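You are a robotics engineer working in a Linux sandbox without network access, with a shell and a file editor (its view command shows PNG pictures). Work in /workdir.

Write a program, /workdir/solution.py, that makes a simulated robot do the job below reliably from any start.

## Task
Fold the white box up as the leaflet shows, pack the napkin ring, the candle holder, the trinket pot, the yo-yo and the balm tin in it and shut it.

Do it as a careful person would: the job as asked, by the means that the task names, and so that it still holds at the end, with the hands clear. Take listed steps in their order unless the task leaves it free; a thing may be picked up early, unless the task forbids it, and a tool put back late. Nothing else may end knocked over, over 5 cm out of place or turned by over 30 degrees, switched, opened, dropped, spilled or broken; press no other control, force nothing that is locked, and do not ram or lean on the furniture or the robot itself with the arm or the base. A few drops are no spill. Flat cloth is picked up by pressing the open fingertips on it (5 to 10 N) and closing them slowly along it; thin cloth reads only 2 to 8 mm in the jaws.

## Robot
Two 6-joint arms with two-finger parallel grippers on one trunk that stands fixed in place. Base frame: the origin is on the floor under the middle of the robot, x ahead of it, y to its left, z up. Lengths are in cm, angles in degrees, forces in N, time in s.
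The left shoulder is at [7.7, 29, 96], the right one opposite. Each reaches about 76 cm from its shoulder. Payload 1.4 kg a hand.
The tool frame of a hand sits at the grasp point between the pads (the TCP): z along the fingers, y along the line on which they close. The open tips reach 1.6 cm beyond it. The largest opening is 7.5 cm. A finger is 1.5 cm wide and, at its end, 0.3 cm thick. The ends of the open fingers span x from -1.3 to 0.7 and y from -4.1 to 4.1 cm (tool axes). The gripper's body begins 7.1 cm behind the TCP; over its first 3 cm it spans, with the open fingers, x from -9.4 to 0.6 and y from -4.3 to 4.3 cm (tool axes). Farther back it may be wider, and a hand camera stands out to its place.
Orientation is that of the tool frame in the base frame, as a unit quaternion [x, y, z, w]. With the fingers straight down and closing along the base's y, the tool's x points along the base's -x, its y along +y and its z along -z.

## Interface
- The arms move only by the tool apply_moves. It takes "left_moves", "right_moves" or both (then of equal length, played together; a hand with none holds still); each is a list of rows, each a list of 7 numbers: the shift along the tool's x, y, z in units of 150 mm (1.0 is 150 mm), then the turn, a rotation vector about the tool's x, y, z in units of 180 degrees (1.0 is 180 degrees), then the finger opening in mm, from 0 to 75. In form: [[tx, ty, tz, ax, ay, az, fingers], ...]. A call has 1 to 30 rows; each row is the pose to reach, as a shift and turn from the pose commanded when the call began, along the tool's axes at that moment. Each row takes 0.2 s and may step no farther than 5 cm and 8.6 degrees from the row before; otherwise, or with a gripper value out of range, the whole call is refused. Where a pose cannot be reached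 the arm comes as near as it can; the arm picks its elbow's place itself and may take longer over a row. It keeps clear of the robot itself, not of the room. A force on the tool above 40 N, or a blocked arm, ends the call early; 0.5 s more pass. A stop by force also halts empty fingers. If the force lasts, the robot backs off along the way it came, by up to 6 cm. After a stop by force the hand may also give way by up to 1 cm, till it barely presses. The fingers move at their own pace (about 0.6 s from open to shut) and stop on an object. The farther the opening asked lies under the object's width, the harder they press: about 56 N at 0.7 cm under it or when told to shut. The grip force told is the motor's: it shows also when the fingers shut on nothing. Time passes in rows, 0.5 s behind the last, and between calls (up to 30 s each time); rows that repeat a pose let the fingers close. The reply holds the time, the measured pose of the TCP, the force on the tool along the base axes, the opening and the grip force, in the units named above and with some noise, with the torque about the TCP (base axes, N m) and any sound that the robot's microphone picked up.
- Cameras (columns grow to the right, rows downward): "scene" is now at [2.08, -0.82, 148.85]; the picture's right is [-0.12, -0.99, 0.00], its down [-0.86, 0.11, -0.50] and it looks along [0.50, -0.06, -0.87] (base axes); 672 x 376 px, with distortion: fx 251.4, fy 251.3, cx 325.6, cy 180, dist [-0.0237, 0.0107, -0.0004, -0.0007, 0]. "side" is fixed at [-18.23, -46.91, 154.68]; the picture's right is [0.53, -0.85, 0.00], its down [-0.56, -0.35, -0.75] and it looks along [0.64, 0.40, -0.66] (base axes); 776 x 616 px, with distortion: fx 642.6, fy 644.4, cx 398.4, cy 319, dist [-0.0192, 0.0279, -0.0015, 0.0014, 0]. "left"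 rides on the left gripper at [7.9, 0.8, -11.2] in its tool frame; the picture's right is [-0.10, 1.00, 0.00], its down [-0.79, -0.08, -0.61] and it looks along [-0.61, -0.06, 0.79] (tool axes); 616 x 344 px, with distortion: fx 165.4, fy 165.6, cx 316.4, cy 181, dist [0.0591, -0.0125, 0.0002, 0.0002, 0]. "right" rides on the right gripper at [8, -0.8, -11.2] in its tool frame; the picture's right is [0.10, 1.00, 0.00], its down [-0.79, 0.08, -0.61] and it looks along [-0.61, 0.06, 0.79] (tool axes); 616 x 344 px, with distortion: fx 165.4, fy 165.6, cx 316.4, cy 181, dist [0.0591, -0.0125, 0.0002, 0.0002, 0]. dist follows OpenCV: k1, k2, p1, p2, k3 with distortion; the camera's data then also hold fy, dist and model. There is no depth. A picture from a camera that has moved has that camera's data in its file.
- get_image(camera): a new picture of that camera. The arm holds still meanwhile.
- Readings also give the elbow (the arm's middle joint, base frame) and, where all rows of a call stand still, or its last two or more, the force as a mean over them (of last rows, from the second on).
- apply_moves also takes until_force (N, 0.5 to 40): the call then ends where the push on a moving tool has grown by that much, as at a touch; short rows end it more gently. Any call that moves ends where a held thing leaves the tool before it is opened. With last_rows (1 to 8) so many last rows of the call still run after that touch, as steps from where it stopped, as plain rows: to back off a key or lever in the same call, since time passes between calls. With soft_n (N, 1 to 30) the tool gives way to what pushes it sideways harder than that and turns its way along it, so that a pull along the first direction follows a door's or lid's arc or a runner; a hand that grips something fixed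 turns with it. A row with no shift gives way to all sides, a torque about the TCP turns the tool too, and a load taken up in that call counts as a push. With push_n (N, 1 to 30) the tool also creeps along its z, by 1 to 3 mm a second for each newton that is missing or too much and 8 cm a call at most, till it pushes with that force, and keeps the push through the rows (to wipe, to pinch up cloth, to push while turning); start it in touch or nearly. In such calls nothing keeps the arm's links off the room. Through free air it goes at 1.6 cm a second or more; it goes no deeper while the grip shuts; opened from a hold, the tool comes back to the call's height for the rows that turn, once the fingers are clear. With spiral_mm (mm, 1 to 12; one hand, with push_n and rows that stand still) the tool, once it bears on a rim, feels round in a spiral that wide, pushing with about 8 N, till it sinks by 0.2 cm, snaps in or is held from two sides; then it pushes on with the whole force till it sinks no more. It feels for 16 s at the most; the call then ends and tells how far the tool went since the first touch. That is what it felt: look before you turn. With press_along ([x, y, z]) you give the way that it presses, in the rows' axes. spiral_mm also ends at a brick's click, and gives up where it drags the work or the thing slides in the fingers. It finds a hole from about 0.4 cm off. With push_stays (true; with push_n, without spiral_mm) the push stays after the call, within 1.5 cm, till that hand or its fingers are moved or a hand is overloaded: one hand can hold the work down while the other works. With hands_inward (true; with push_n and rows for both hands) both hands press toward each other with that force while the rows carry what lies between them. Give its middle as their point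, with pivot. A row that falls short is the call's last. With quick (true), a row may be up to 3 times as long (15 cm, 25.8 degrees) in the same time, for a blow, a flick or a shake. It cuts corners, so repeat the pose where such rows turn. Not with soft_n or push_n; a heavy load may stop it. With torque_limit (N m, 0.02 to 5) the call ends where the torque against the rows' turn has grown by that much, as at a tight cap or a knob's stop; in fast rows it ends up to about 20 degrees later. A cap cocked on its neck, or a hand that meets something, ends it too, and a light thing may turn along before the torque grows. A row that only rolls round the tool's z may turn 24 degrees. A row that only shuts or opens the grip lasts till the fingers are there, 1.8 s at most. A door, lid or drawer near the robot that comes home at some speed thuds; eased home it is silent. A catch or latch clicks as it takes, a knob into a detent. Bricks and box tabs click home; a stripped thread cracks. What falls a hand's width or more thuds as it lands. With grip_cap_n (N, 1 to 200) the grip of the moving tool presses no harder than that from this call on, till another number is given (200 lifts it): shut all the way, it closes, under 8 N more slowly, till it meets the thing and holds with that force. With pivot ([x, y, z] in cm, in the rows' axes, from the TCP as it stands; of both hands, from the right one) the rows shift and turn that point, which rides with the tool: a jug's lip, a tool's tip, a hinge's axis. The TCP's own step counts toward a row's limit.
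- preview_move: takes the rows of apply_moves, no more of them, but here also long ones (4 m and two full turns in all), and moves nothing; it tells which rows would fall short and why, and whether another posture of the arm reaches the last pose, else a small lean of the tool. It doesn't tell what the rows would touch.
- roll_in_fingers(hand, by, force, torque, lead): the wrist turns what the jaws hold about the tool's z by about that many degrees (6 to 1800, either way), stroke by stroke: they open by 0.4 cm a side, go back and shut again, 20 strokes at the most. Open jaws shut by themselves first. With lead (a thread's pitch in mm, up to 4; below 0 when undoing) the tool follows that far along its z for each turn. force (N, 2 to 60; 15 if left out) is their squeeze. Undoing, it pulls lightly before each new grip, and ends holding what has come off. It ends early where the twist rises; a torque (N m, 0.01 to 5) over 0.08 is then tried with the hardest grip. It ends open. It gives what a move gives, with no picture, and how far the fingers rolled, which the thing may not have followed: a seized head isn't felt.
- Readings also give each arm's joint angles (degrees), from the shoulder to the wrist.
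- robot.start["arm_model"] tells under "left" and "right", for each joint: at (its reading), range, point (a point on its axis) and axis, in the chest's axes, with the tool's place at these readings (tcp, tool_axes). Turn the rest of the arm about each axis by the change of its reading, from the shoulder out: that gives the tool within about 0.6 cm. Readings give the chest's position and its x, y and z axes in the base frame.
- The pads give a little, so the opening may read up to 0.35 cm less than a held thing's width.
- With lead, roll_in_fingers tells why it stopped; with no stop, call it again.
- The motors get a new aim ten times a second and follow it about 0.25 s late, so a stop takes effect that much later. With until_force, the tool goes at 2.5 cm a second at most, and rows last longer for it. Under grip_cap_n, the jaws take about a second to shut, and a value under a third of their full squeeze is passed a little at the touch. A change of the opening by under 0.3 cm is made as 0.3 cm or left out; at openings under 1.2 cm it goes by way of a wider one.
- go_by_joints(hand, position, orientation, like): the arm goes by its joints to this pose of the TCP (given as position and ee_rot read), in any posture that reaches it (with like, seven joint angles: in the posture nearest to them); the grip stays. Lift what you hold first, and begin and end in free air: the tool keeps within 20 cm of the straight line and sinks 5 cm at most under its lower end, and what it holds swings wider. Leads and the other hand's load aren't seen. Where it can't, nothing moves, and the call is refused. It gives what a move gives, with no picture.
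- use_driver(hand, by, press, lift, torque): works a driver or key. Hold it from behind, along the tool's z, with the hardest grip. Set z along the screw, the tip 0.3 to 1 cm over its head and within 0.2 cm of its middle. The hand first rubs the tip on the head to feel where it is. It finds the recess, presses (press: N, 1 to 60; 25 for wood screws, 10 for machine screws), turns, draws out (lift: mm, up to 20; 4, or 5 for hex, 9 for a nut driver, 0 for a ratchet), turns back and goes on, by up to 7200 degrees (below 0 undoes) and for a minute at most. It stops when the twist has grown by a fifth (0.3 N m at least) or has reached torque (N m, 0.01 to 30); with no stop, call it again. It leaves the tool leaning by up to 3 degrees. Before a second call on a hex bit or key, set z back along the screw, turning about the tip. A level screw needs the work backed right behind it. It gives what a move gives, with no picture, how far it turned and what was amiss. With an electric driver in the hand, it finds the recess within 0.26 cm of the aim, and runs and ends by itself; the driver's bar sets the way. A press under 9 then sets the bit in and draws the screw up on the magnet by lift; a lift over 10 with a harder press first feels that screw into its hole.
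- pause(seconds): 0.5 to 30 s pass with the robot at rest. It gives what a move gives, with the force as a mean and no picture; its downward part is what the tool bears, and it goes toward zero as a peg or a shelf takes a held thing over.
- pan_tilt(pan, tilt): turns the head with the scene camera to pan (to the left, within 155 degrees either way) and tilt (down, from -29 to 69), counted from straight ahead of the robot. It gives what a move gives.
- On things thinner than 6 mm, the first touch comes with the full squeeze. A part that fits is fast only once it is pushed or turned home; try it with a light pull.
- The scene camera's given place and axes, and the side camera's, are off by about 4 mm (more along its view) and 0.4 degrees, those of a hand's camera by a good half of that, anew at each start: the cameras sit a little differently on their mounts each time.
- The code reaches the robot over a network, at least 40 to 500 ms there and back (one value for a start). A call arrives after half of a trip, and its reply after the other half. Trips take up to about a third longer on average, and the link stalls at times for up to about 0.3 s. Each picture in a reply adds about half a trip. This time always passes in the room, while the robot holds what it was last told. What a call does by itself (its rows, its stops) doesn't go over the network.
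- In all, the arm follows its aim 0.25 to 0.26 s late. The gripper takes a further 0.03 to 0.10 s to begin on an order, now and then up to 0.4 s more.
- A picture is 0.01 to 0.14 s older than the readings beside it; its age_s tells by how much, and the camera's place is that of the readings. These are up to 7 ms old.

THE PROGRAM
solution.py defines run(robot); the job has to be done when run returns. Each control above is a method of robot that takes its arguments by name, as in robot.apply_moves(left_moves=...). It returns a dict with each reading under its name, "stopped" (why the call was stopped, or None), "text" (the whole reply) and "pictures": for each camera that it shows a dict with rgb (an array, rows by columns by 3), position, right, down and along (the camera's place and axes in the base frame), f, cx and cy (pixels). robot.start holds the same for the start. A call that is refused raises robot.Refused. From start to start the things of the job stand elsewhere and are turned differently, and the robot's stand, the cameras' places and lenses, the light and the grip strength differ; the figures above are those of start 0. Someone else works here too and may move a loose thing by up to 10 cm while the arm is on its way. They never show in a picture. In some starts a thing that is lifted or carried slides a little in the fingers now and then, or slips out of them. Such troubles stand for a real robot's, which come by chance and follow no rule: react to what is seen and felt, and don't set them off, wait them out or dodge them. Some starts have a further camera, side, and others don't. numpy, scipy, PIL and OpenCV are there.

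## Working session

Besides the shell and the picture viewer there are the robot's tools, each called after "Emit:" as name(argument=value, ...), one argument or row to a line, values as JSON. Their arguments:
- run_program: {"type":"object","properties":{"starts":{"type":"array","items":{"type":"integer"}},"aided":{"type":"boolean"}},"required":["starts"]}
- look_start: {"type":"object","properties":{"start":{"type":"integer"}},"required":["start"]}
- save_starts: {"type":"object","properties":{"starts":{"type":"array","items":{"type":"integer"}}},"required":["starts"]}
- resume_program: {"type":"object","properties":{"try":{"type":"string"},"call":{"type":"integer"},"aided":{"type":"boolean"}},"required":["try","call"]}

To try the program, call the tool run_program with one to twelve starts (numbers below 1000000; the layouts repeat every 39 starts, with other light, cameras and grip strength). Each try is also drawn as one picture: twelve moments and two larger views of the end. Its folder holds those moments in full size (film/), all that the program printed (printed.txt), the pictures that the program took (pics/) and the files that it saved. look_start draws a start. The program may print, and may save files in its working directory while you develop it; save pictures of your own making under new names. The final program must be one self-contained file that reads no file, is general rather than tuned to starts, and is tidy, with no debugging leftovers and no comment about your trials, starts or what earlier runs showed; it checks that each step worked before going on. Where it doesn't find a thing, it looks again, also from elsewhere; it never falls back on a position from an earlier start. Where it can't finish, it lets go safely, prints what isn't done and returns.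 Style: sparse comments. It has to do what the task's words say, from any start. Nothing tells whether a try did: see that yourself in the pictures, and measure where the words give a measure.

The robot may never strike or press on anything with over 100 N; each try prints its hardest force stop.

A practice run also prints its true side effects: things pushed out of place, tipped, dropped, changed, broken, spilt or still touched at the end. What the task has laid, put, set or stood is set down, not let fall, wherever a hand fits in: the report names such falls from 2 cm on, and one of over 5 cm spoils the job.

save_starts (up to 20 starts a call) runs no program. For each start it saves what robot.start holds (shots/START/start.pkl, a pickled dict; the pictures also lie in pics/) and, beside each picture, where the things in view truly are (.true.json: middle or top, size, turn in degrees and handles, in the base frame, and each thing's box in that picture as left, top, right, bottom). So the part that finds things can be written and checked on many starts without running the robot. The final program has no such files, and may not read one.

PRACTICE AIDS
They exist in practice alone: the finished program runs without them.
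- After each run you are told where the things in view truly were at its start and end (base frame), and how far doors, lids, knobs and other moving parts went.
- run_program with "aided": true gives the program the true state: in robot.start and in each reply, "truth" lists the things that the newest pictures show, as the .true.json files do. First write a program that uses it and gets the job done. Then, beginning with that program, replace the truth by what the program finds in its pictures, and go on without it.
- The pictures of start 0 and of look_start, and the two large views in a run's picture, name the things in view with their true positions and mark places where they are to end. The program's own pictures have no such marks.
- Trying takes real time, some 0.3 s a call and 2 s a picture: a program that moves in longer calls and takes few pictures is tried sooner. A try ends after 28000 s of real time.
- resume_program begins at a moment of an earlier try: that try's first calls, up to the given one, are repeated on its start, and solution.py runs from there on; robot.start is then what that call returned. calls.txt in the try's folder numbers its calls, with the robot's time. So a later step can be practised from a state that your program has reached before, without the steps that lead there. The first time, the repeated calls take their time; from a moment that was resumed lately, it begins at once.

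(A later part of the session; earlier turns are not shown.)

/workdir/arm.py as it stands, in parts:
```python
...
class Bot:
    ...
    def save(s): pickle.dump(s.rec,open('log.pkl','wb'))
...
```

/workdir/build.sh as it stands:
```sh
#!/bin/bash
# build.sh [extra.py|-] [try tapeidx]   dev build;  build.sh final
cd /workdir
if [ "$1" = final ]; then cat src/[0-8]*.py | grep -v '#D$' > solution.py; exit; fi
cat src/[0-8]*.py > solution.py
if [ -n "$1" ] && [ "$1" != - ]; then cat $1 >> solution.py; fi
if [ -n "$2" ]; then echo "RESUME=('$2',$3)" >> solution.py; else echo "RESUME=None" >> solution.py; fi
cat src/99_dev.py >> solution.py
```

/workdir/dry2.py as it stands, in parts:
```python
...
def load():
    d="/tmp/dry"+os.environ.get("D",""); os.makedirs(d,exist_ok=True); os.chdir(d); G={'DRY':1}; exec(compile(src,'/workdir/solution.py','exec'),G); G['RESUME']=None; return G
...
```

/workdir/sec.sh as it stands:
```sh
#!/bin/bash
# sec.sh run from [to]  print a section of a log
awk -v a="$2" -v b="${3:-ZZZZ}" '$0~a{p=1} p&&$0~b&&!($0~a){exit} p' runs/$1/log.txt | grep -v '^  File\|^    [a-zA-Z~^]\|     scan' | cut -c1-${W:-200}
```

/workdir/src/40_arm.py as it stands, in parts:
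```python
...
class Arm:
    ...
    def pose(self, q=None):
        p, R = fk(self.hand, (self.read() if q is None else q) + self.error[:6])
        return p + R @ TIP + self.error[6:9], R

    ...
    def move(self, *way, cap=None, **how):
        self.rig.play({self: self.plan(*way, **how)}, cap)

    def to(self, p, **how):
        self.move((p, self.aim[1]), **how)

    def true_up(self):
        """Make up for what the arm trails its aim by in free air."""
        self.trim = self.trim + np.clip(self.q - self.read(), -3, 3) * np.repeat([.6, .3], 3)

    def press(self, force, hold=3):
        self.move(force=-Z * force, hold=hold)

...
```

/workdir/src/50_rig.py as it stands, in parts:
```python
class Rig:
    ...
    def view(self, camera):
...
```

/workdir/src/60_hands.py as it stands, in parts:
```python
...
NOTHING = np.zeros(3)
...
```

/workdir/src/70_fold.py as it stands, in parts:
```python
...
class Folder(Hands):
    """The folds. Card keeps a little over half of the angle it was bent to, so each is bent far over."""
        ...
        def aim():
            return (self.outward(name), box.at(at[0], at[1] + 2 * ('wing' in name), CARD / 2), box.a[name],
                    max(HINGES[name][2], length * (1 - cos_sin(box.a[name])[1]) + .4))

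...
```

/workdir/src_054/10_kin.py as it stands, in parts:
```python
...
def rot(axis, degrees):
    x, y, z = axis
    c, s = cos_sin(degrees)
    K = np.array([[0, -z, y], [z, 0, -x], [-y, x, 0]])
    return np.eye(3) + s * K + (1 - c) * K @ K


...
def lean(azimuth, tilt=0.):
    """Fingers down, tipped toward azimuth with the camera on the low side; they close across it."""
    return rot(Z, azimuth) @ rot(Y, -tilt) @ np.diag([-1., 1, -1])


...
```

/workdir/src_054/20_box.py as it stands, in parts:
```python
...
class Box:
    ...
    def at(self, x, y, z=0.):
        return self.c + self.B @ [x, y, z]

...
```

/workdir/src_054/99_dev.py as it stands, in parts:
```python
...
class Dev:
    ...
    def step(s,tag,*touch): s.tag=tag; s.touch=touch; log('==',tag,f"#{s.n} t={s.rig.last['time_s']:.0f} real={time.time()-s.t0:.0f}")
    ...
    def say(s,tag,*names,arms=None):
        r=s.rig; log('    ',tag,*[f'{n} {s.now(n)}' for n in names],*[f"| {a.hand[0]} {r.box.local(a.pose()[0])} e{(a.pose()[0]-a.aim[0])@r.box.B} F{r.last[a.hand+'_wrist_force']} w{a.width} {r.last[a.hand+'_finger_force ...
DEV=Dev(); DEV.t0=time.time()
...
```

```bash
cd /workdir; ls runs | tail -12; for r in 055_start5 055_start12 055_start35; do echo "### $r"; W=230 ./sec.sh $r '== front' '== (tow|drag|steady)' | head -42; done
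```

```text
053_start0
053_start12
053_start28
053_start5
054_start0
054_start12
054_start28
054_start5
055_start12
055_start35
055_start4
055_start5
### 055_start5
== front #345 t=558 real=661
   #347 look r 0.92/125 moved 0.34 [39.66 20.25] -1.1 err [-1.44  0.65] 0.9
     [20.  35.   3.8 30.   0. ] front 6.6 rim 11.3 inner 41.6 | r [ -2.01 -16.39   4.82] e[ 0.29 -0.59 -0.36] F[-1.3, -3.1, -3.6] w0.0 40.3 
     [50.  45.   3.4 32.   2. ] front 32.3 rim 14.8 inner 61.4 | r [ -1.99 -12.77   7.21] e[ 0.31 -0.41 -0.25] F[-3.9, -6.6, 2.3] w1.94 0.1 
     [80.  50.   3.2 35.   5. ] front 68.9 rim 12.3 inner 64.0 | r [-1.86 -8.9   7.11] e[0.44 0.06 0.27] F[-4.3, -4.6, 3.8] w5.0 0.2 
     [90.  85.   3.4 35.   6.2] front 90.5 rim 11.9 inner 69.7 | r [-1.67 -6.02  5.3 ] e[0.63 0.73 0.91] F[0.6, -0.1, 4.4] w6.26 0.7 
     [ 90.  110.    3.6  25.    5.2] front 90.5 rim 11.8 inner 93.4 | r [-1.5  -5.91  4.29] e[0.8  0.35 0.78] F[-1.1, -5.3, 4.0] w5.13 0.9 
     [ 90.  135.    3.6  12.    3.7] front 88.5 rim 9.5 inner 124.3 | r [-1.48 -6.37  3.33] e[0.82 0.03 0.59] F[-1.3, -6.3, 4.0] w3.57 1.4 
     shut front 90.5 rim 15.0 inner 138.8 | r [-1.44 -7.    3.1 ] e[0.86 0.6  0.5 ] F[2.9, 5.2, 3.9] w2.07 9.1 
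== seat #356 t=582 real=693
  !! stopped in row 4 (right hand): the held thing left the tool; the commanded pose is now the measured one
     press front 90.3 rim 67.1 inner 104.9 | l [ 5.03 -7.24  4.95] e[-0.57  0.11 -0.65] F[1.0, -1.7, 28.6] w0.0 40.2 | r [-1.74 -7.32  2.7 ] e[0.56 0.08 0.2 ] F[3.0, 3.5, 0.4] w1.43 0.4 
     close front 90.1 rim 67.7 inner 112.2 | l [ 5.34 -7.29  5.38] e[-0.26  0.06 -0.22] F[1.6, -1.6, 12.7] w0.0 39.9 | r [-1.81 -7.48  2.64] e[0.49 0.12 0.44] F[1.1, 2.3, 5.6] w0.88 20.9 
     press front 90.1 rim 67.8 inner 112.1 | l [ 4.95 -7.14  4.68] e[-0.65  0.21 -0.92] F[1.5, -3.6, 28.7] w0.0 40.0 | r [-1.79 -7.48  2.64] e[0.51 0.12 0.44] F[1.0, 1.8, 4.6] w0.88 21.5 
     ease front 89.9 rim 69.6 inner 107.0 | l [ 4.94 -7.15  4.67] e[-0.66  0.2  -0.93] F[1.8, -3.4, 28.7] w0.0 40.0 | r [-1.78 -7.44  2.43] e[0.52 0.16 0.23] F[0.7, 2.9, 1.1] w1.29 0.8 
     close front 90.0 rim 69.5 inner 110.5 | l [ 5.36 -7.26  5.38] e[-0.24  0.09 -0.22] F[1.5, -1.9, 12.9] w0.0 40.1 | r [-1.79 -7.46  2.39] e[0.51 0.14 0.19] F[1.7, 2.4, 1.5] w0.92 7.7 
     press front 90.0 rim 69.6 inner 110.4 | l [ 4.92 -7.1   4.63] e[-0.68  0.25 -0.97] F[-1.2, -0.6, 27.9] w0.0 40.2 | r [-1.79 -7.45  2.38] e[0.51 0.15 0.18] F[1.2, 2.2, 1.1] w0.92 7.9 
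     ease front 89.8 rim 69.9 inner 108.1 | l [ 4.93 -7.11  4.64] e[-0.67  0.24 -0.96] F[-0.1, -2.5, 28.2] w0.0 39.8 | r [-1.77 -7.45  2.43] e[0.53 0.15 0.23] F[-2.1, -4.1, 1.6] w1.22 0.1 
     close front 89.9 rim 69.3 inner 109.3 | l [ 5.35 -7.23  5.37] e[-0.25  0.12 -0.23] F[-0.8, -0.6, 11.8] w0.0 40.1 | r [-1.76 -7.46  2.43] e[0.54 0.14 0.23] F[-2.2, -6.5, 1.4] w0.99 7.1 
     press front 90.0 rim 69.9 inner 110.2 | l [ 4.98 -7.14  4.72] e[-0.62  0.21 -0.88] F[3.0, -2.5, 29.4] w0.0 40.6 | r [-1.76 -7.48  2.42] e[0.54 0.12 0.22] F[-2.7, -5.1, 1.0] w0.92 4.2 
     ease front 89.8 rim 69.8 inner 108.4 | l [ 4.98 -7.14  4.71] e[-0.62  0.21 -0.89] F[1.4, -2.3, 28.4] w0.0 40.3 | r [-1.79 -7.47  2.42] e[0.51 0.13 0.22] F[-3.2, -5.0, 1.1] w1.22 0.1 
     close front 90.0 rim 69.5 inner 110.5 | l [ 5.34 -7.23  5.37] e[-0.26  0.12 -0.23] F[-3.8, 1.7, 9.5] w0.0 39.7 | r [-1.89 -7.38  2.41] e[0.41 0.22 0.21] F[-1.8, -6.7, 1.2] w0.88 24.0 
     press front 90.0 rim 69.5 inner 110.5 | l [ 4.93 -7.13  4.7 ] e[-0.67  0.22 -0.9 ] F[0.5, -0.5, 27.6] w0.0 40.3 | r [-1.88 -7.37  2.4 ] e[0.42 0.23 0.2 ] F[-2.3, -5.3, 1.9] w0.88 23.7 
     ease front 89.8 rim 69.8 inner 107.9 | l [ 4.93 -7.13  4.71] e[-0.67  0.22 -0.89] F[-0.1, 0.1, 28.1] w0.0 39.8 | r [-1.87 -7.48  2.33] e[0.43 0.12 0.13] F[1.2, 3.2, 1.3] w1.29 0.3 
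     close front 90.0 rim 69.2 inner 110.8 | l [ 5.32 -7.22  5.41] e[-0.28  0.13 -0.19] F[-4.5, 0.9, 8.8] w0.0 40.2 | r [-1.93 -7.45  2.32] e[0.37 0.15 0.12] F[-1.5, -6.1, 0.0] w0.92 8.1 
     press front 90.0 rim 69.3 inner 110.7 | l [ 4.96 -7.14  4.81] e[-0.64  0.21 -0.79] F[2.1, -2.7, 29.6] w0.0 40.2 | r [-1.92 -7.44  2.31] e[0.38 0.16 0.11] F[-1.6, -4.9, -0.4] w0.92 7.6 
     ease front 89.8 rim 69.9 inner 108.1 | l [ 4.97 -7.14  4.81] e[-0.63  0.21 -0.79] F[2.7, -2.3, 29.1] w0.0 39.9 | r [-1.82 -7.49  2.3 ] e[0.48 0.11 0.1 ] F[-0.1, -0.3, -0.5] w1.22 0.0 
     close front 90.0 rim 69.4 inner 110.5 | l [ 5.32 -7.25  5.41] e[-0.28  0.1  -0.19] F[3.1, -1.7, 11.8] w0.0 40.0 | r [-1.83 -7.51  2.3 ] e[0.47 0.09 0.1 ] F[2.3, 4.4, 1.2] w0.92 4.9 
     press front 90.0 rim 69.7 inner 110.3 | l [ 4.99 -7.12  4.86] e[-0.61  0.23 -0.74] F[2.9, -2.5, 28.9] w0.0 40.5 | r [-1.82 -7.5   2.29] e[0.48 0.1  0.09] F[2.3, 3.3, -0.5] w0.92 4.3 
     ease front 89.8 rim 69.6 inner 108.7 | l [ 4.99 -7.12  4.86] e[-0.61  0.23 -0.74] F[2.5, -2.3, 29.9] w0.0 40.5 | r [-1.91 -7.53  2.36] e[0.39 0.07 0.16] F[1.1, 1.2, 1.8] w1.22 0.1 
  FAILED Failed('the tabs did not click')
   #397 look s 0.82/254 moved 0.22 [39.55 20.09] -1.0 err [-1.35  0.49] 1.0
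### 055_start12
== front #400 t=627 real=786
   #402 look r 0.72/103 moved 0.25 [39.3 19.5] 0.2 err [-0.3  0.7] 1.2
     [20.  35.   3.8 30.   0. ] front 11.3 rim 6.5 inner 45.4 | r [ -2.09 -15.99   5.11] e[ 0.21 -0.19 -0.07] F[0.6, -1.9, -3.2] w0.0 40.4 
     [50.  45.   3.4 32.   2. ] front 34.9 rim 11.2 inner 61.3 | r [ -2.14 -12.74   7.27] e[ 0.16 -0.39 -0.18] F[-2.9, -5.6, 2.1] w2.03 0.0 
     [80.  50.   3.2 35.   5. ] front 69.3 rim 11.5 inner 63.0 | r [-1.98 -8.98  7.05] e[ 0.32 -0.02  0.21] F[-2.8, -4.5, 3.5] w5.02 0.0 
     [90.  85.   3.4 35.   6.2] front 90.5 rim 12.0 inner 68.5 | r [-1.79 -6.09  5.23] e[0.51 0.66 0.84] F[-1.2, -3.2, 5.1] w6.24 0.9 
     [ 90.  110.    3.6  25.    5.2] front 90.4 rim 12.1 inner 92.4 | r [-1.54 -5.91  4.21] e[0.76 0.34 0.69] F[-2.1, -5.1, 3.8] w5.12 1.6 
     [ 90.  135.    3.6  12.    3.7] front 90.5 rim 10.6 inner 120.7 | r [-1.54 -6.35  3.36] e[0.76 0.06 0.62] F[-2.2, -5.7, 4.0] w3.57 1.3 
     shut front 90.5 rim 14.5 inner 138.9 | r [-1.54 -7.03  3.12] e[0.76 0.57 0.52] F[-1.0, -4.2, 1.3] w2.05 9.1 
== seat #411 t=651 real=826
  !! stopped in row 5 (right hand): the held thing left the tool; the commanded pose is now the measured one
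     press front 90.5 rim 69.0 inner 106.8 | l [ 5.2  -7.11  5.06] e[-0.4   0.24 -0.54] F[-0.6, 0.1, 25.0] w0.0 36.9 | r [-2.11 -7.4   2.53] e[ 0.19 -0.    0.03] F[-1.2, -4.0, 1.2] w1.5 0.0 
     close front 90.5 rim 68.4 inner 111.5 | l [ 5.44 -7.15  5.45] e[-0.16  0.2  -0.15] F[-0.6, -0.6, 6.9] w0.0 37.1 | r [-1.97 -7.64  2.42] e[ 0.33 -0.04  0.22] F[-0.8, 0.3, 7.2] w0.92 5.7 
     press front 90.5 rim 87.4 inner 93.1 | l [ 5.17 -6.98  4.8 ] e[-0.43  0.37 -0.8 ] F[0.2, -0.4, 24.2] w0.0 36.7 | r [-1.95 -7.59  2.29] e[0.35 0.01 0.09] F[1.6, 4.1, 3.3] w0.95 7.6 click, click
     ease front 90.5 rim 88.6 inner 91.9 | l [ 5.14 -6.97  4.8 ] e[-0.46  0.38 -0.8 ] F[1.4, -0.9, 22.7] w0.0 37.3 | r [-1.93 -7.56  2.33] e[0.37 0.04 0.13] F[-0.4, 0.7, -0.4] w1.24 0.0 
     open front 89.4 rim 87.3 inner 91.8 | l [ 6.76  4.28 10.7 ] e[-0.24  0.28 -0.3 ] F[6.2, -0.7, -1.2] w0.0 36.8 | r [-1.94 -7.55  2.33] e[0.36 0.05 0.13] F[-0.9, -0.4, 0.3] w3.54 0.0 
### 055_start35
== front #582 t=857 real=1154
   #584 look r 0.74/100 moved 0.29 [39.18 19.05] -3.1 err [-0.12  0.35] -0.1
     [20.  35.   3.8 30.   0. ] front 5.7 rim 11.5 inner 41.7 | r [ -2.06 -16.49   4.77] e[ 0.24 -0.68 -0.41] F[0.0, -3.9, -2.9] w0.0 39.9 
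     [50.  45.   3.4 32.   2. ] front 32.0 rim 14.9 inner 61.3 | r [ -2.05 -12.8    7.23] e[ 0.25 -0.44 -0.22] F[-1.5, -5.7, 2.6] w2.0 0.1 
     [80.  50.   3.2 35.   5. ] front 67.3 rim 12.0 inner 66.5 | r [-1.92 -8.91  7.01] e[0.38 0.06 0.16] F[-1.5, -3.1, 3.7] w5.02 0.2 
     [90.  85.   3.4 35.   6.2] front 90.5 rim 11.9 inner 71.0 | r [-1.85 -6.07  5.14] e[0.45 0.68 0.75] F[-1.0, -4.5, 5.4] w6.24 0.0 
     [ 90.  110.    3.6  25.    5.2] front 90.5 rim 12.2 inner 94.2 | r [-1.63 -5.95  4.13] e[0.67 0.31 0.62] F[-2.6, -6.3, 4.6] w5.1 0.4 
     [ 90.  135.    3.6  12.    3.7] front 90.5 rim 10.7 inner 122.3 | r [-1.63 -6.34  3.27] e[0.67 0.06 0.54] F[-1.1, -4.6, 4.3] w3.54 1.3 
     shut front 90.5 rim 14.5 inner 138.9 | r [-1.65 -6.97  3.02] e[0.65 0.63 0.42] F[0.4, -1.9, 3.9] w2.11 9.2 
== seat #593 t=880 real=1201
  !! stopped in row 4 (right hand): the held thing left the tool; the commanded pose is now the measured one
     press front 90.4 rim 66.6 inner 104.7 | l [ 5.26 -7.24  4.97] e[-0.34  0.11 -0.63] F[2.8, -1.9, 28.1] w0.0 36.7 | r [-1.88 -7.31  2.75] e[0.42 0.09 0.25] F[-0.3, -3.9, 0.8] w1.43 0.8 
     close front 90.2 rim 66.6 inner 113.3 | l [ 5.55 -7.31  5.35] e[-0.05  0.04 -0.25] F[-3.1, 2.3, 8.2] w0.0 35.8 | r [-1.76 -7.49  2.64] e[0.54 0.11 0.44] F[0.4, 3.2, 7.5] w0.89 19.8 
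     press front 90.2 rim 67.0 inner 112.9 | l [ 5.25 -7.17  4.94] e[-0.35  0.18 -0.66] F[0.1, 0.5, 27.4] w0.0 36.1 | r [-1.74 -7.48  2.64] e[0.56 0.12 0.44] F[0.6, 2.5, 6.5] w0.89 20.4 
     ease front 89.9 rim 69.7 inner 105.0 | l [ 5.25 -7.18  4.93] e[-0.35  0.17 -0.67] F[0.4, -0.3, 27.4] w0.0 36.4 | r [-1.71 -7.34  2.72] e[0.59 0.26 0.52] F[1.5, 2.2, 0.2] w1.27 0.3 
     close front 90.0 rim 69.0 inner 111.0 | l [ 5.55 -7.27  5.34] e[-0.05  0.08 -0.26] F[-2.0, 1.1, 9.2] w0.0 36.9 | r [-1.72 -7.4   2.71] e[0.58 0.2  0.51] F[-3.3, -5.9, 0.2] w0.92 7.1 
     press front 90.0 rim 69.2 inner 110.8 | l [ 5.16 -7.27  4.78] e[-0.44  0.08 -0.82] F[3.1, -0.1, 29.5] w0.0 37.0 | r [-1.73 -7.39  2.7 ] e[0.57 0.21 0.5 ] F[-3.0, -5.0, -0.6] w0.92 7.5 
     ease front 89.8 rim 69.8 inner 108.5 | l [ 5.16 -7.28  4.77] e[-0.44  0.07 -0.83] F[2.5, -0.3, 28.7] w0.0 36.6 | r [-1.7  -7.4   2.72] e[0.6  0.2  0.52] F[-0.5, -0.9, 0.7] w1.22 0.0 
     close front 90.0 rim 69.5 inner 110.5 | l [ 5.51 -7.38  5.36] e[-0.09 -0.03 -0.24] F[1.1, -0.9, 10.2] w0.0 36.4 | r [-1.7  -7.41  2.72] e[0.6  0.19 0.52] F[-0.2, 1.1, -0.6] w0.89 25.8 
     press front 90.0 rim 69.5 inner 110.5 | l [ 5.13 -7.26  4.73] e[-0.47  0.09 -0.87] F[2.5, -0.8, 28.0] w0.0 36.5 | r [-1.71 -7.39  2.71] e[0.59 0.21 0.51] F[-0.5, 0.7, 0.2] w0.89 26.2 
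     ease front 89.8 rim 70.0 inner 108.0 | l [ 5.13 -7.26  4.73] e[-0.47  0.09 -0.87] F[1.6, -0.4, 28.8] w0.0 36.7 | r [-1.7  -7.4   2.71] e[0.6  0.2  0.51] F[-0.3, -0.3, -0.5] w1.27 0.0 
     close front 90.0 rim 69.2 inner 110.8 | l [ 5.49 -7.41  5.34] e[-0.11 -0.06 -0.26] F[0.3, 0.4, 10.8] w0.0 36.4 | r [-1.69 -7.43  2.71] e[0.61 0.17 0.51] F[0.3, 0.4, 0.0] w0.92 8.2 
     press front 90.0 rim 69.3 inner 110.7 | l [ 5.19 -7.09  4.76] e[-0.41  0.26 -0.84] F[0.5, 0.0, 27.4] w0.0 36.5 | r [-1.71 -7.41  2.7 ] e[0.59 0.19 0.5 ] F[0.0, -0.1, 0.3] w0.92 8.6 
     ease front 89.8 rim 69.8 inner 108.5 | l [ 5.2  -7.09  4.76] e[-0.4   0.26 -0.84] F[0.3, -0.4, 27.8] w0.0 36.5 | r [-1.7  -7.42  2.7 ] e[0.6  0.18 0.5 ] F[1.5, -0.4, -0.1] w1.22 0.0 
     close front 90.0 rim 69.6 inner 110.5 | l [ 5.55 -7.23  5.31] e[-0.05  0.12 -0.29] F[-3.7, 1.9, 9.4] w0.0 36.7 | r [-1.7  -7.42  2.7 ] e[0.6  0.18 0.5 ] F[0.4, 1.0, -0.6] w0.89 25.9 
     press front 90.0 rim 69.6 inner 110.5 | l [ 5.24 -7.14  4.88] e[-0.36  0.21 -0.72] F[0.4, -0.4, 28.2] w0.0 36.9 | r [-1.7  -7.41  2.69] e[0.6  0.19 0.49] F[-0.8, 0.2, 0.2] w0.89 25.8 
     ease front 89.8 rim 70.0 inner 107.9 | l [ 5.24 -7.15  4.88] e[-0.36  0.2  -0.72] F[0.0, -1.0, 27.7] w0.0 36.7 | r [-1.7  -7.41  2.69] e[0.6  0.19 0.49] F[-0.4, 1.8, 0.4] w1.27 0.2 
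     close front 90.0 rim 69.2 inner 110.8 | l [ 5.55 -7.3   5.35] e[-0.05  0.05 -0.25] F[1.7, -0.5, 8.5] w0.0 36.9 | r [-1.69 -7.44  2.67] e[0.61 0.16 0.47] F[-0.9, 0.2, 0.2] w0.92 7.9 
     press front 90.0 rim 69.3 inner 110.7 | l [ 5.21 -7.28  4.91] e[-0.39  0.07 -0.69] F[3.0, -0.8, 28.5] w0.0 37.2 | r [-1.7  -7.43  2.67] e[0.6  0.17 0.47] F[0.5, 0.3, -0.3] w0.92 8.4 
     ease front 89.8 rim 69.8 inner 108.6 | l [ 5.2  -7.28  4.9 ] e[-0.4   0.07 -0.7 ] F[2.3, -1.6, 28.2] w0.0 36.4 | r [-1.7  -7.43  2.67] e[0.6  0.17 0.47] F[0.4, 0.0, 0.3] w1.22 0.0 
  FAILED Failed('the tabs did not click')
   #634 look s 0.82/252 moved 0.56 [39.17 18.78] -4.3 err [0.07 0.18] 0.7
```

```bash
cd /workdir; head -5 runs/055_start5/calls.txt | cut -c1-150; grep -n '' runs/055_start5/calls.txt | awk -F: '{print}' | sed -n '300,365p' | cut -c1-110 | head -70; python3 - <<'E'
import pickle
t=pickle.load(open('/workdir/runs/055_start5/tape.pkl','rb'))
for i in range(352,360): print(i,t[i][0],t[i][2].get('time_s'))
E
```

```text
1 2.5 s apply_moves
2 3.8 s pan_tilt
3 4.0 s get_image
4 8.3 s apply_moves
5 8.4 s get_image
300:300 480.1 s apply_moves
301:301 480.3 s get_image
302:302 482.2 s apply_moves
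303:303 484.1 s apply_moves
304:304 484.3 s get_image
305:305 486.9 s apply_moves
306:306 490.4 s apply_moves
307:307 492.9 s apply_moves
308:308 495.0 s apply_moves
309:309 497.3 s apply_moves
310:310 499.4 s apply_moves
311:311 500.4 s apply_moves
312:312 501.9 s apply_moves
313:313 502.1 s get_image
314:314 503.4 s apply_moves
315:315 504.9 s apply_moves
316:316 506.8 s apply_moves
317:317 508.5 s apply_moves
318:318 508.7 s get_image
319:319 510.6 s apply_moves
320:320 511.9 s apply_moves
321:321 513.2 s apply_moves
322:322 515.1 s apply_moves
323:323 515.3 s get_image
324:324 517.8 s apply_moves
325:325 521.3 s apply_moves
326:326 523.8 s apply_moves
327:327 525.9 s apply_moves
328:328 528.2 s apply_moves
329:329 530.4 s apply_moves
330:330 531.3 s apply_moves
331:331 532.8 s apply_moves
332:332 533.0 s get_image
333:333 535.1 s apply_moves
334:334 537.0 s apply_moves
335:335 537.2 s get_image
336:336 539.7 s apply_moves
337:337 543.2 s apply_moves
338:338 545.8 s apply_moves
339:339 547.9 s apply_moves
340:340 550.2 s apply_moves
341:341 552.6 s apply_moves
342:342 553.5 s apply_moves
343:343 555.2 s apply_moves
344:344 555.4 s get_image
345:345 557.5 s apply_moves
346:346 561.4 s apply_moves
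347:347 561.6 s get_image
348:348 563.6 s apply_moves
349:349 565.4 s apply_moves
350:350 567.5 s apply_moves
351:351 569.6 s apply_moves
352:352 571.7 s apply_moves
353:353 573.8 s apply_moves
354:354 575.9 s apply_moves
355:355 578.7 s apply_moves
356:356 582.3 s apply_moves
357:357 584.2 s apply_moves
358:358 585.1 s apply_moves
359:359 589.0 s apply_moves
360:360 590.9 s apply_moves
361:361 593.1 s apply_moves
362:362 594.1 s apply_moves
363:363 595.2 s apply_moves
364:364 597.3 s apply_moves
365:365 598.8 s apply_moves
352 apply_moves 571.7
353 apply_moves 573.8
354 apply_moves 575.9
355 apply_moves 578.7
356 apply_moves 582.3
357 apply_moves 584.2
358 apply_moves 585.1
359 apply_moves 589.0
```

```bash
cd /workdir; cat > x3.py <<'E'
def seat_tabs(self):
        left, right, box, x, R = self.left, self.right, self.box, -2.3, rot(Y, 4) @ lean(-90, 4)
        DEV.step('seat', 'front', 'rim', 'inner', 'front ear L', 'front ear R')
        S=lambda t: DEV.say(t, 'front', 'rim', 'inner')
        self.heard = ''
        right.to(box.at(x, -7.4, 2.5), grip=14, hold=5, cap=200)
        left.move(force=NOTHING, hold=1)
        left.move(*((box.at(*p), left.aim[1]) for p in ((1.2, 5.3, 5), (4, 7.5, 8.5), (7, 5, 9.5))),
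                  box.pose(7, 4, 9.5, R), box.pose(5.6, -7.35, 7.2, R), hold=2)
        left.true_up()
        left.to(box.at(5.6, -7.35, 5.6), step=.3)
        left.press(26, hold=4); S('press')
        for F in (30,35,39,43):
            if self.heard.count('click') >= 2: break
            left.press(3, hold=2)
            right.to(box.at(x, -7.6, 2.2), grip=8.5, hold=6); S('close')
            left.press(F, hold=4); S(f'press {F}')
            right.move(grip=12.5, hold=6); S('ease')
        self.view('right'); self.view('left')
        raise RuntimeError('done')
Folder.seat_tabs=seat_tabs
E
./build.sh x3.py 055_start5 356
```

```text
(no output)
```

Emit:
resume_program(
  try="055_start5",
  call=356,
  aided=true,
)

```text
start 5: the program ran to its end; ended at 639 s after 25 calls; force stops 0; side effects: gift box roll is still touched; gift box inner is still touched; picture: runs/056_start5/film.png
truly, at the start (base frame, cm): white box middle [45.5, 24.2, 74.1], turned -16.0 degrees; napkin ring middle [59.8, 0.5, 75.0], turned 16.0 degrees; white box inside top [45.5, 24.4, 74.3], turned -16.0 degrees; candle holder middle [48.1, -11.8, 75.0], turned -8.0 degrees; trinket pot middle [36.4, -3.1, 75.1], turned -11.0 degrees; yo-yo middle [47.8, 0.9, 75.1], turned -77.0 degrees; balm tin middle [58.9, -11.1, 74.9], turned -9.0 degrees; white box left front ear middle [32.8, 17.0, 74.1], turned to -0.0 degrees (shut 90.0, open 0.0); white box wall top middle [41.8, 11.4, 74.1], turned to -0.0 degrees (shut 90.0, open 0.0); white box inner wall middle [41.0, 8.7, 74.1], turned to -0.0 degrees (shut 90.0, open 0.0); white box front wall middle [42.6, 14.2, 74.1], turned to -0.0 degrees (shut 90.0, open 0.0); white box left side middle [35.6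, 27.1, 74.1], turned to -0.0 degrees (shut 90.0, open 0.0); white box right front ear middle [52.4, 11.3, 74.1], turned to -0.0 degrees (shut 90.0, open 0.0); white box left back ear middle [38.5, 37.1, 74.1], turned to 0.0 degrees (shut 90.0, open 0.0); white box right side middle [55.3, 21.4, 74.1], turned to -0.0 degrees (shut 90.0, open 0.0); white box back wall middle [48.4, 34.3, 74.1], turned to -0.0 degrees (shut 90.0, open 0.0)
truly, at the end (base frame, cm): white box middle [41.1, 19.8, 74.1], turned -3.0 degrees; napkin ring middle [56.7, -19.7, 75.0], turned -3.0 degrees; white box inside top [41.1, 20.0, 74.3], turned -3.0 degrees; candle holder middle [48.1, -11.8, 75.0], turned -8.0 degrees; trinket pot middle [34.0, -6.1, 75.1], turned -12.0 degrees; yo-yo middle [41.8, -7.4, 75.1], turned -82.0 degrees; balm tin middle [58.9, -11.1, 74.9], turned -9.0 degrees; white box left front ear middle [36.1, 12.5, 76.6], turned to 89.6 degrees (shut 90.0, open 0.0); white box front wall middle [40.7, 11.9, 76.7], turned to 89.8 degrees (shut 90.0, open 0.0); white box inner wall middle [40.8, 12.6, 77.0], turned to 108.6 degrees (shut 90.0, open 0.0); white box wall top middle [40.7, 12.2, 79.4], turned to 69.6 degrees (shut 90.0, open 0.0); white box right front ear middle [45.4, 12.0, 76.6], turned to 89.6 degrees (shut 90.0, open 0.0); white box right side middle [48.7, 19.4, 76.7], turned to 91.7 degrees (shut 90.0, open 0.0); white box left side middle [33.5, 20.2, 76.7], turned to 91.7 degrees (shut 90.0, open 0.0); white box right back ear middle [46.2, 27.2, 76.6], turned to 88.0 degrees (shut 90.0, open 0.0); white box left back ear middle [36.8, 27.7, 76.6], turned to 87.1 degrees (shut 90.0, open 0.0)
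truly, parts that move: white box left front ear turns from 90 (shut) to 0 (open) degrees: -0 at the start, -77.4 to 163.9 on the way, 89.6 at the end; white box wall top turns from 90 (shut) to 0 (open) degrees: -0 at the start, -0.6 to 71.2 on the way, 69.6 at the end; white box inner wall turns from 90 (shut) to 0 (open) degrees: -0 at the start, -0 to 138.8 on the way, 108.6 at the end; white box front wall turns from 90 (shut) to 0 (open) degrees: -0 at the start, -0.2 to 90.6 on the way, 89.8 at the end; white box left side turns from 90 (shut) to 0 (open) degrees: -0 at the start, -0 to 160.7 on the way, 91.7 at the end; white box right front ear turns from 90 (shut) to 0 (open) degrees: -0 at the start, -75.9 to 165.8 on the way, 89.6 at the end; white box left back ear turns from 90 (shut) to 0 (open) degrees: 0 at the start, -77.3 to 163.9 on the way, 87.1 at the end; white box right side turns from 90 (shut) to 0 (open) degrees: -0 at the start, -0 to 160.4 on the way, 91.7 at the end
CRASH
```

```bash
cd /workdir; W=230 ./sec.sh 056_start5 '== seat' | head -20; grep -c DIFFERS runs/056_start5/log.txt; ls runs/056_start5/pics | tail -3
```

```text
== seat #356 t=582 real=676
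  !! stopped in row 5 (right hand): the held thing left the tool; the commanded pose is now the measured one
     press front 90.4 rim 65.7 inner 108.8 | l [ 5.19 -7.2   5.05] e[-0.41  0.15 -0.55] F[2.5, -3.2, 26.1] w0.0 40.1 | r [-1.62 -7.4   2.93] e[ 0.68 -0.    0.43] F[0.7, -0.3, 1.6] w1.22 1.4 
     close front 90.3 rim 65.6 inner 114.2 | l [ 5.45 -7.28  5.46] e[-0.15  0.07 -0.14] F[3.4, -1.2, 9.5] w0.0 40.0 | r [-1.51 -7.55  2.85] e[0.79 0.05 0.65] F[1.1, 2.3, 8.2] w0.88 11.6 
  !! stopped in row 4 (right hand): the held thing left the tool; the commanded pose is now the measured one
     press 30 front 90.1 rim 68.5 inner 111.5 | l [ 5.08 -7.09  4.77] e[-0.52  0.26 -0.83] F[2.7, -3.0, 29.4] w0.0 39.8 | r [-1.74 -7.51  2.56] e[0.56 0.09 0.36] F[0.8, 4.2, 5.8] w0.88 27.3 
     ease front 89.9 rim 69.6 inner 106.7 | l [ 5.04 -7.13  4.71] e[-0.56  0.22 -0.89] F[1.9, -3.1, 28.9] w0.0 40.2 | r [-1.86 -7.46  2.46] e[0.44 0.14 0.26] F[0.4, 0.2, 1.5] w1.26 0.3 
     close front 90.0 rim 69.1 inner 110.9 | l [ 5.45 -7.22  5.38] e[-0.15  0.13 -0.22] F[-4.6, 1.2, 10.1] w0.0 40.2 | r [-1.84 -7.51  2.45] e[0.46 0.09 0.25] F[1.2, 4.5, 3.4] w0.92 8.1 
     press 35 front 90.0 rim 69.5 inner 110.5 | l [ 4.98 -7.09  4.51] e[-0.62  0.26 -1.09] F[3.0, -2.4, 30.0] w0.0 39.8 | r [-1.82 -7.5   2.44] e[0.48 0.1  0.24] F[1.7, 1.7, 1.6] w0.92 8.7 
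     ease front 89.7 rim 71.2 inner 107.6 | l [ 4.98 -7.11  4.5 ] e[-0.62  0.24 -1.1 ] F[1.9, -2.3, 29.4] w0.0 40.1 | r [-1.9  -7.47  2.37] e[0.4  0.13 0.17] F[-0.8, -0.3, 1.2] w1.22 0.0 
     close front 90.0 rim 69.8 inner 110.2 | l [ 5.43 -7.21  5.39] e[-0.17  0.14 -0.21] F[3.4, -3.6, 12.1] w0.0 40.1 | r [-1.95 -7.46  2.34] e[0.35 0.14 0.14] F[-1.3, -3.3, 2.0] w0.92 5.3 
     press 39 front 90.0 rim 70.0 inner 110.0 | l [ 4.94 -7.06  4.43] e[-0.66  0.29 -1.17] F[2.5, -2.2, 33.2] w0.0 40.3 | r [-1.95 -7.45  2.33] e[0.35 0.15 0.13] F[-1.2, -3.3, 1.7] w0.92 5.4 
     ease front 89.8 rim 69.9 inner 108.6 | l [ 4.94 -7.06  4.43] e[-0.66  0.29 -1.17] F[2.2, -3.5, 34.0] w0.0 40.2 | r [-1.91 -7.48  2.33] e[0.39 0.12 0.13] F[-0.5, -1.2, 1.1] w1.22 0.1 
     close front 90.0 rim 69.5 inner 110.6 | l [ 5.42 -7.22  5.41] e[-0.18  0.13 -0.19] F[4.3, -2.0, 9.2] w0.0 40.2 | r [-1.92 -7.49  2.33] e[0.38 0.11 0.13] F[1.9, 4.0, 2.7] w0.88 25.6 
     press 43 front 90.0 rim 69.4 inner 110.6 | l [ 4.92 -7.05  4.43] e[-0.68  0.3  -1.17] F[4.0, -2.4, 36.4] w0.0 40.6 | r [-1.91 -7.47  2.32] e[0.39 0.13 0.12] F[1.6, 3.5, 1.5] w0.88 24.7 
     ease front 89.8 rim 69.6 inner 108.6 | l [ 4.91 -7.06  4.42] e[-0.69  0.29 -1.18] F[3.3, -2.5, 36.8] w0.0 40.8 | r [-1.95 -7.53  2.21] e[0.35 0.07 0.01] F[1.0, 2.8, 0.2] w1.29 0.1 
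Traceback (most recent call last):
RuntimeError: done

0
429_right.png
430_left.json
430_left.png
```

```bash
cd /workdir; for r in $(grep -l 'click' runs/*/log.txt); do echo "### $r"; grep -B3 -m1 'click,' $r | cut -c1-200; done 2>/dev/null | tail -70
```

```text
### runs/038_start28/log.txt
g13 front 90.4 rim 69.0 inner 109.3 sideL 88.8 sideR 89.8 fearL 90.0 fearR 89.9 w 1.34 0.0 [2.4, 3.2, -1.6] [-1.48 -7.39  2.7 ] [-0.7, -1.5, 22.4]
  !! {} stopped in row 4 (right hand): the held thing left the tool; the commanded pose is now the measured one
g9 front 90.0 rim 69.3 inner 110.7 sideL 88.7 sideR 89.7 fearL 89.6 fearR 89.6 w 0.86 50.1 [5.2, 6.3, -2.4] [-1.63 -7.56  2.57] [-0.5, -3.0, 23.6]
  !! {'heard': 'click, click'} None
### runs/054_start0/log.txt
     press front 90.7 rim 42.1 inner 129.7 | l [ 5.14 -7.12  5.3 ] e[-0.46  0.23 -0.3 ] F[-1.0, -0.4, 24.9] w0.0 40.9 | r [-1.65 -7.38  3.12] e[0.65 0.02 0.62] F[1.9, 0.0, 8.1] w1.09 52.9 
  !! stopped in row 1 (right hand): the held thing left the tool; the commanded pose is now the measured one
     close front 90.4 rim 66.9 inner 113.0 | l [ 5.44 -7.02  5.53] e[-0.16  0.33 -0.07] F[2.0, -1.5, 10.4] w0.0 41.1 | r [-1.6  -7.55  2.89] e[0.7  0.05 0.69] F[-0.7, 2.2, 8.7] w0.92 8.4 
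     press front 90.0 rim 81.3 inner 99.1 | l [ 5.09 -6.89  4.89] e[-0.51  0.46 -0.71] F[0.4, -0.1, 27.9] w0.0 41.3 | r [-1.58 -7.53  2.76] e[0.72 0.07 0.56] F[-0.7, 1.2, 3.9] w0.92 10.2 click, click
### runs/054_start28/log.txt
  !! stopped in row 6 (right hand): the held thing left the tool; the commanded pose is now the measured one
     close front 90.3 rim 69.8 inner 110.3 | l [ 5.56 -6.96  5.48] e[-0.04  0.39 -0.12] F[-6.2, 2.8, 8.1] w0.0 35.3 | r [-1.84 -7.63  2.57] e[ 0.46 -0.03  0.37] F[0.6, 3.0, 8.8] w0.86 43.7 
     press front 90.3 rim 69.7 inner 110.3 | l [ 5.22 -6.79  4.87] e[-0.38  0.56 -0.73] F[1.7, -1.4, 28.9] w0.0 35.0 | r [-1.83 -7.62  2.56] e[ 0.47 -0.02  0.36] F[-0.2, 3.1, 6.8] w0.86 43.9 
     ease front 90.5 rim 90.9 inner 89.6 | l [ 5.28 -6.72  4.82] e[-0.32  0.63 -0.78] F[-1.8, -0.8, 26.8] w0.0 35.7 | r [-2.1  -7.45  2.27] e[0.2  0.15 0.07] F[-2.6, -6.4, 1.5] w1.25 0.3 click, click
### runs/055_start12/log.txt
  !! stopped in row 5 (right hand): the held thing left the tool; the commanded pose is now the measured one
     press front 90.5 rim 69.0 inner 106.8 | l [ 5.2  -7.11  5.06] e[-0.4   0.24 -0.54] F[-0.6, 0.1, 25.0] w0.0 36.9 | r [-2.11 -7.4   2.53] e[ 0.19 -0.    0.03] F[-1.2, -4.0, 1.2] w1.5 0.0 
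     close front 90.5 rim 68.4 inner 111.5 | l [ 5.44 -7.15  5.45] e[-0.16  0.2  -0.15] F[-0.6, -0.6, 6.9] w0.0 37.1 | r [-1.97 -7.64  2.42] e[ 0.33 -0.04  0.22] F[-0.8, 0.3, 7.2] w0.92 5.7 
     press front 90.5 rim 87.4 inner 93.1 | l [ 5.17 -6.98  4.8 ] e[-0.43  0.37 -0.8 ] F[0.2, -0.4, 24.2] w0.0 36.7 | r [-1.95 -7.59  2.29] e[0.35 0.01 0.09] F[1.6, 4.1, 3.3] w0.95 7.6 click, click
### runs/055_start35/log.txt
### runs/055_start5/log.txt
```

```bash
cd /workdir; python3 - <<'E'
import pickle
t=pickle.load(open('/workdir/runs/056_start5/tape.pkl','rb'))
for x in t[-1][2]['truth']:
    if 'white' in x['name']: print({k:v for k,v in x.items() if k!='box'})
E
python3 - <<'E'
from PIL import Image
import glob
f=sorted(glob.glob('/workdir/runs/056_start5/pics/*.png'))[-2:]
print(f)
ims=[Image.open(x) for x in f]
W=Image.new('RGB',(1232,1376))
for i,im in enumerate(ims): W.paste(im.resize((1232,688),Image.LANCZOS),(0,688*i))
W.save('/workdir/v/a.png')
E
```

```text
{'name': 'white box', 'centre': [41.1, 19.8, 74.1], 'size': [15.3, 15.8, 0.3], 'yaw': -3.0, 'tilt': 0, 'foot_top_z': [74.0, 74.3]}
{'name': 'white box inside', 'top': [41.1, 20.0, 74.3], 'size': [12.6, 12.1], 'yaw': -3.0}
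{'name': 'white box left front ear', 'centre': [36.1, 12.5, 76.6], 'handles': [[38.3, 12.3, 75.5]], 'moves': 'turns', 'axis': [0.03, 0.0, 1.0], 'pivot': [33.2, 12.6, 76.8], 'now': 89.6, 'shut_open': [90.0, 0.0]}
{'name': 'white box front wall', 'centre': [40.7, 11.9, 76.7], 'moves': 'turns', 'axis': [-1.0, 0.05, 0.0], 'pivot': [40.7, 11.9, 74.1], 'now': 89.8, 'shut_open': [90.0, 0.0]}
{'name': 'white box inner wall', 'centre': [40.8, 12.6, 77.0], 'handles': [[40.8, 12.7, 75.3]], 'moves': 'turns', 'axis': [-1.0, 0.05, 0.0], 'pivot': [40.8, 12.5, 79.5], 'now': 108.6, 'shut_open': [90.0, 0.0]}
{'name': 'white box wall top', 'centre': [40.8, 12.2, 79.4], 'moves': 'turns', 'axis': [-1.0, 0.05, 0.0], 'pivot': [40.7, 11.9, 79.2], 'now': 69.6, 'shut_open': [90.0, 0.0]}
{'name': 'white box right front ear', 'centre': [45.4, 12.0, 76.6], 'handles': [[43.1, 12.1, 76.1]], 'moves': 'turns', 'axis': [0.03, 0.0, -1.0], 'pivot': [48.3, 11.9, 76.8], 'now': 89.6, 'shut_open': [90.0, 0.0]}
{'name': 'white box right side', 'centre': [48.7, 19.4, 76.7], 'moves': 'turns', 'axis': [-0.05, -1.0, 0.0], 'pivot': [48.8, 19.4, 74.1], 'now': 91.7, 'shut_open': [90.0, 0.0]}
{'name': 'white box left side', 'centre': [33.5, 20.2, 76.7], 'moves': 'turns', 'axis': [0.05, 1.0, 0.0], 'pivot': [33.5, 20.2, 74.2], 'now': 91.7, 'shut_open': [90.0, 0.0]}
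{'name': 'white box right back ear', 'centre': [46.2, 27.2, 76.6], 'handles': [[44.0, 27.4, 76.1]], 'moves': 'turns', 'axis': [-0.03, 0.0, 1.0], 'pivot': [49.0, 27.0, 76.8], 'now': 88.0, 'shut_open': [90.0, 0.0]}
{'name': 'white box left back ear', 'centre': [36.8, 27.7, 76.6], 'handles': [[38.9, 27.7, 75.5]], 'moves': 'turns', 'axis': [-0.03, 0.0, -1.0], 'pivot': [33.9, 27.7, 76.8], 'now': 87.1, 'shut_open': [90.0, 0.0]}
['/workdir/runs/056_start5/pics/429_right.png', '/workdir/runs/056_start5/pics/430_left.png']
```

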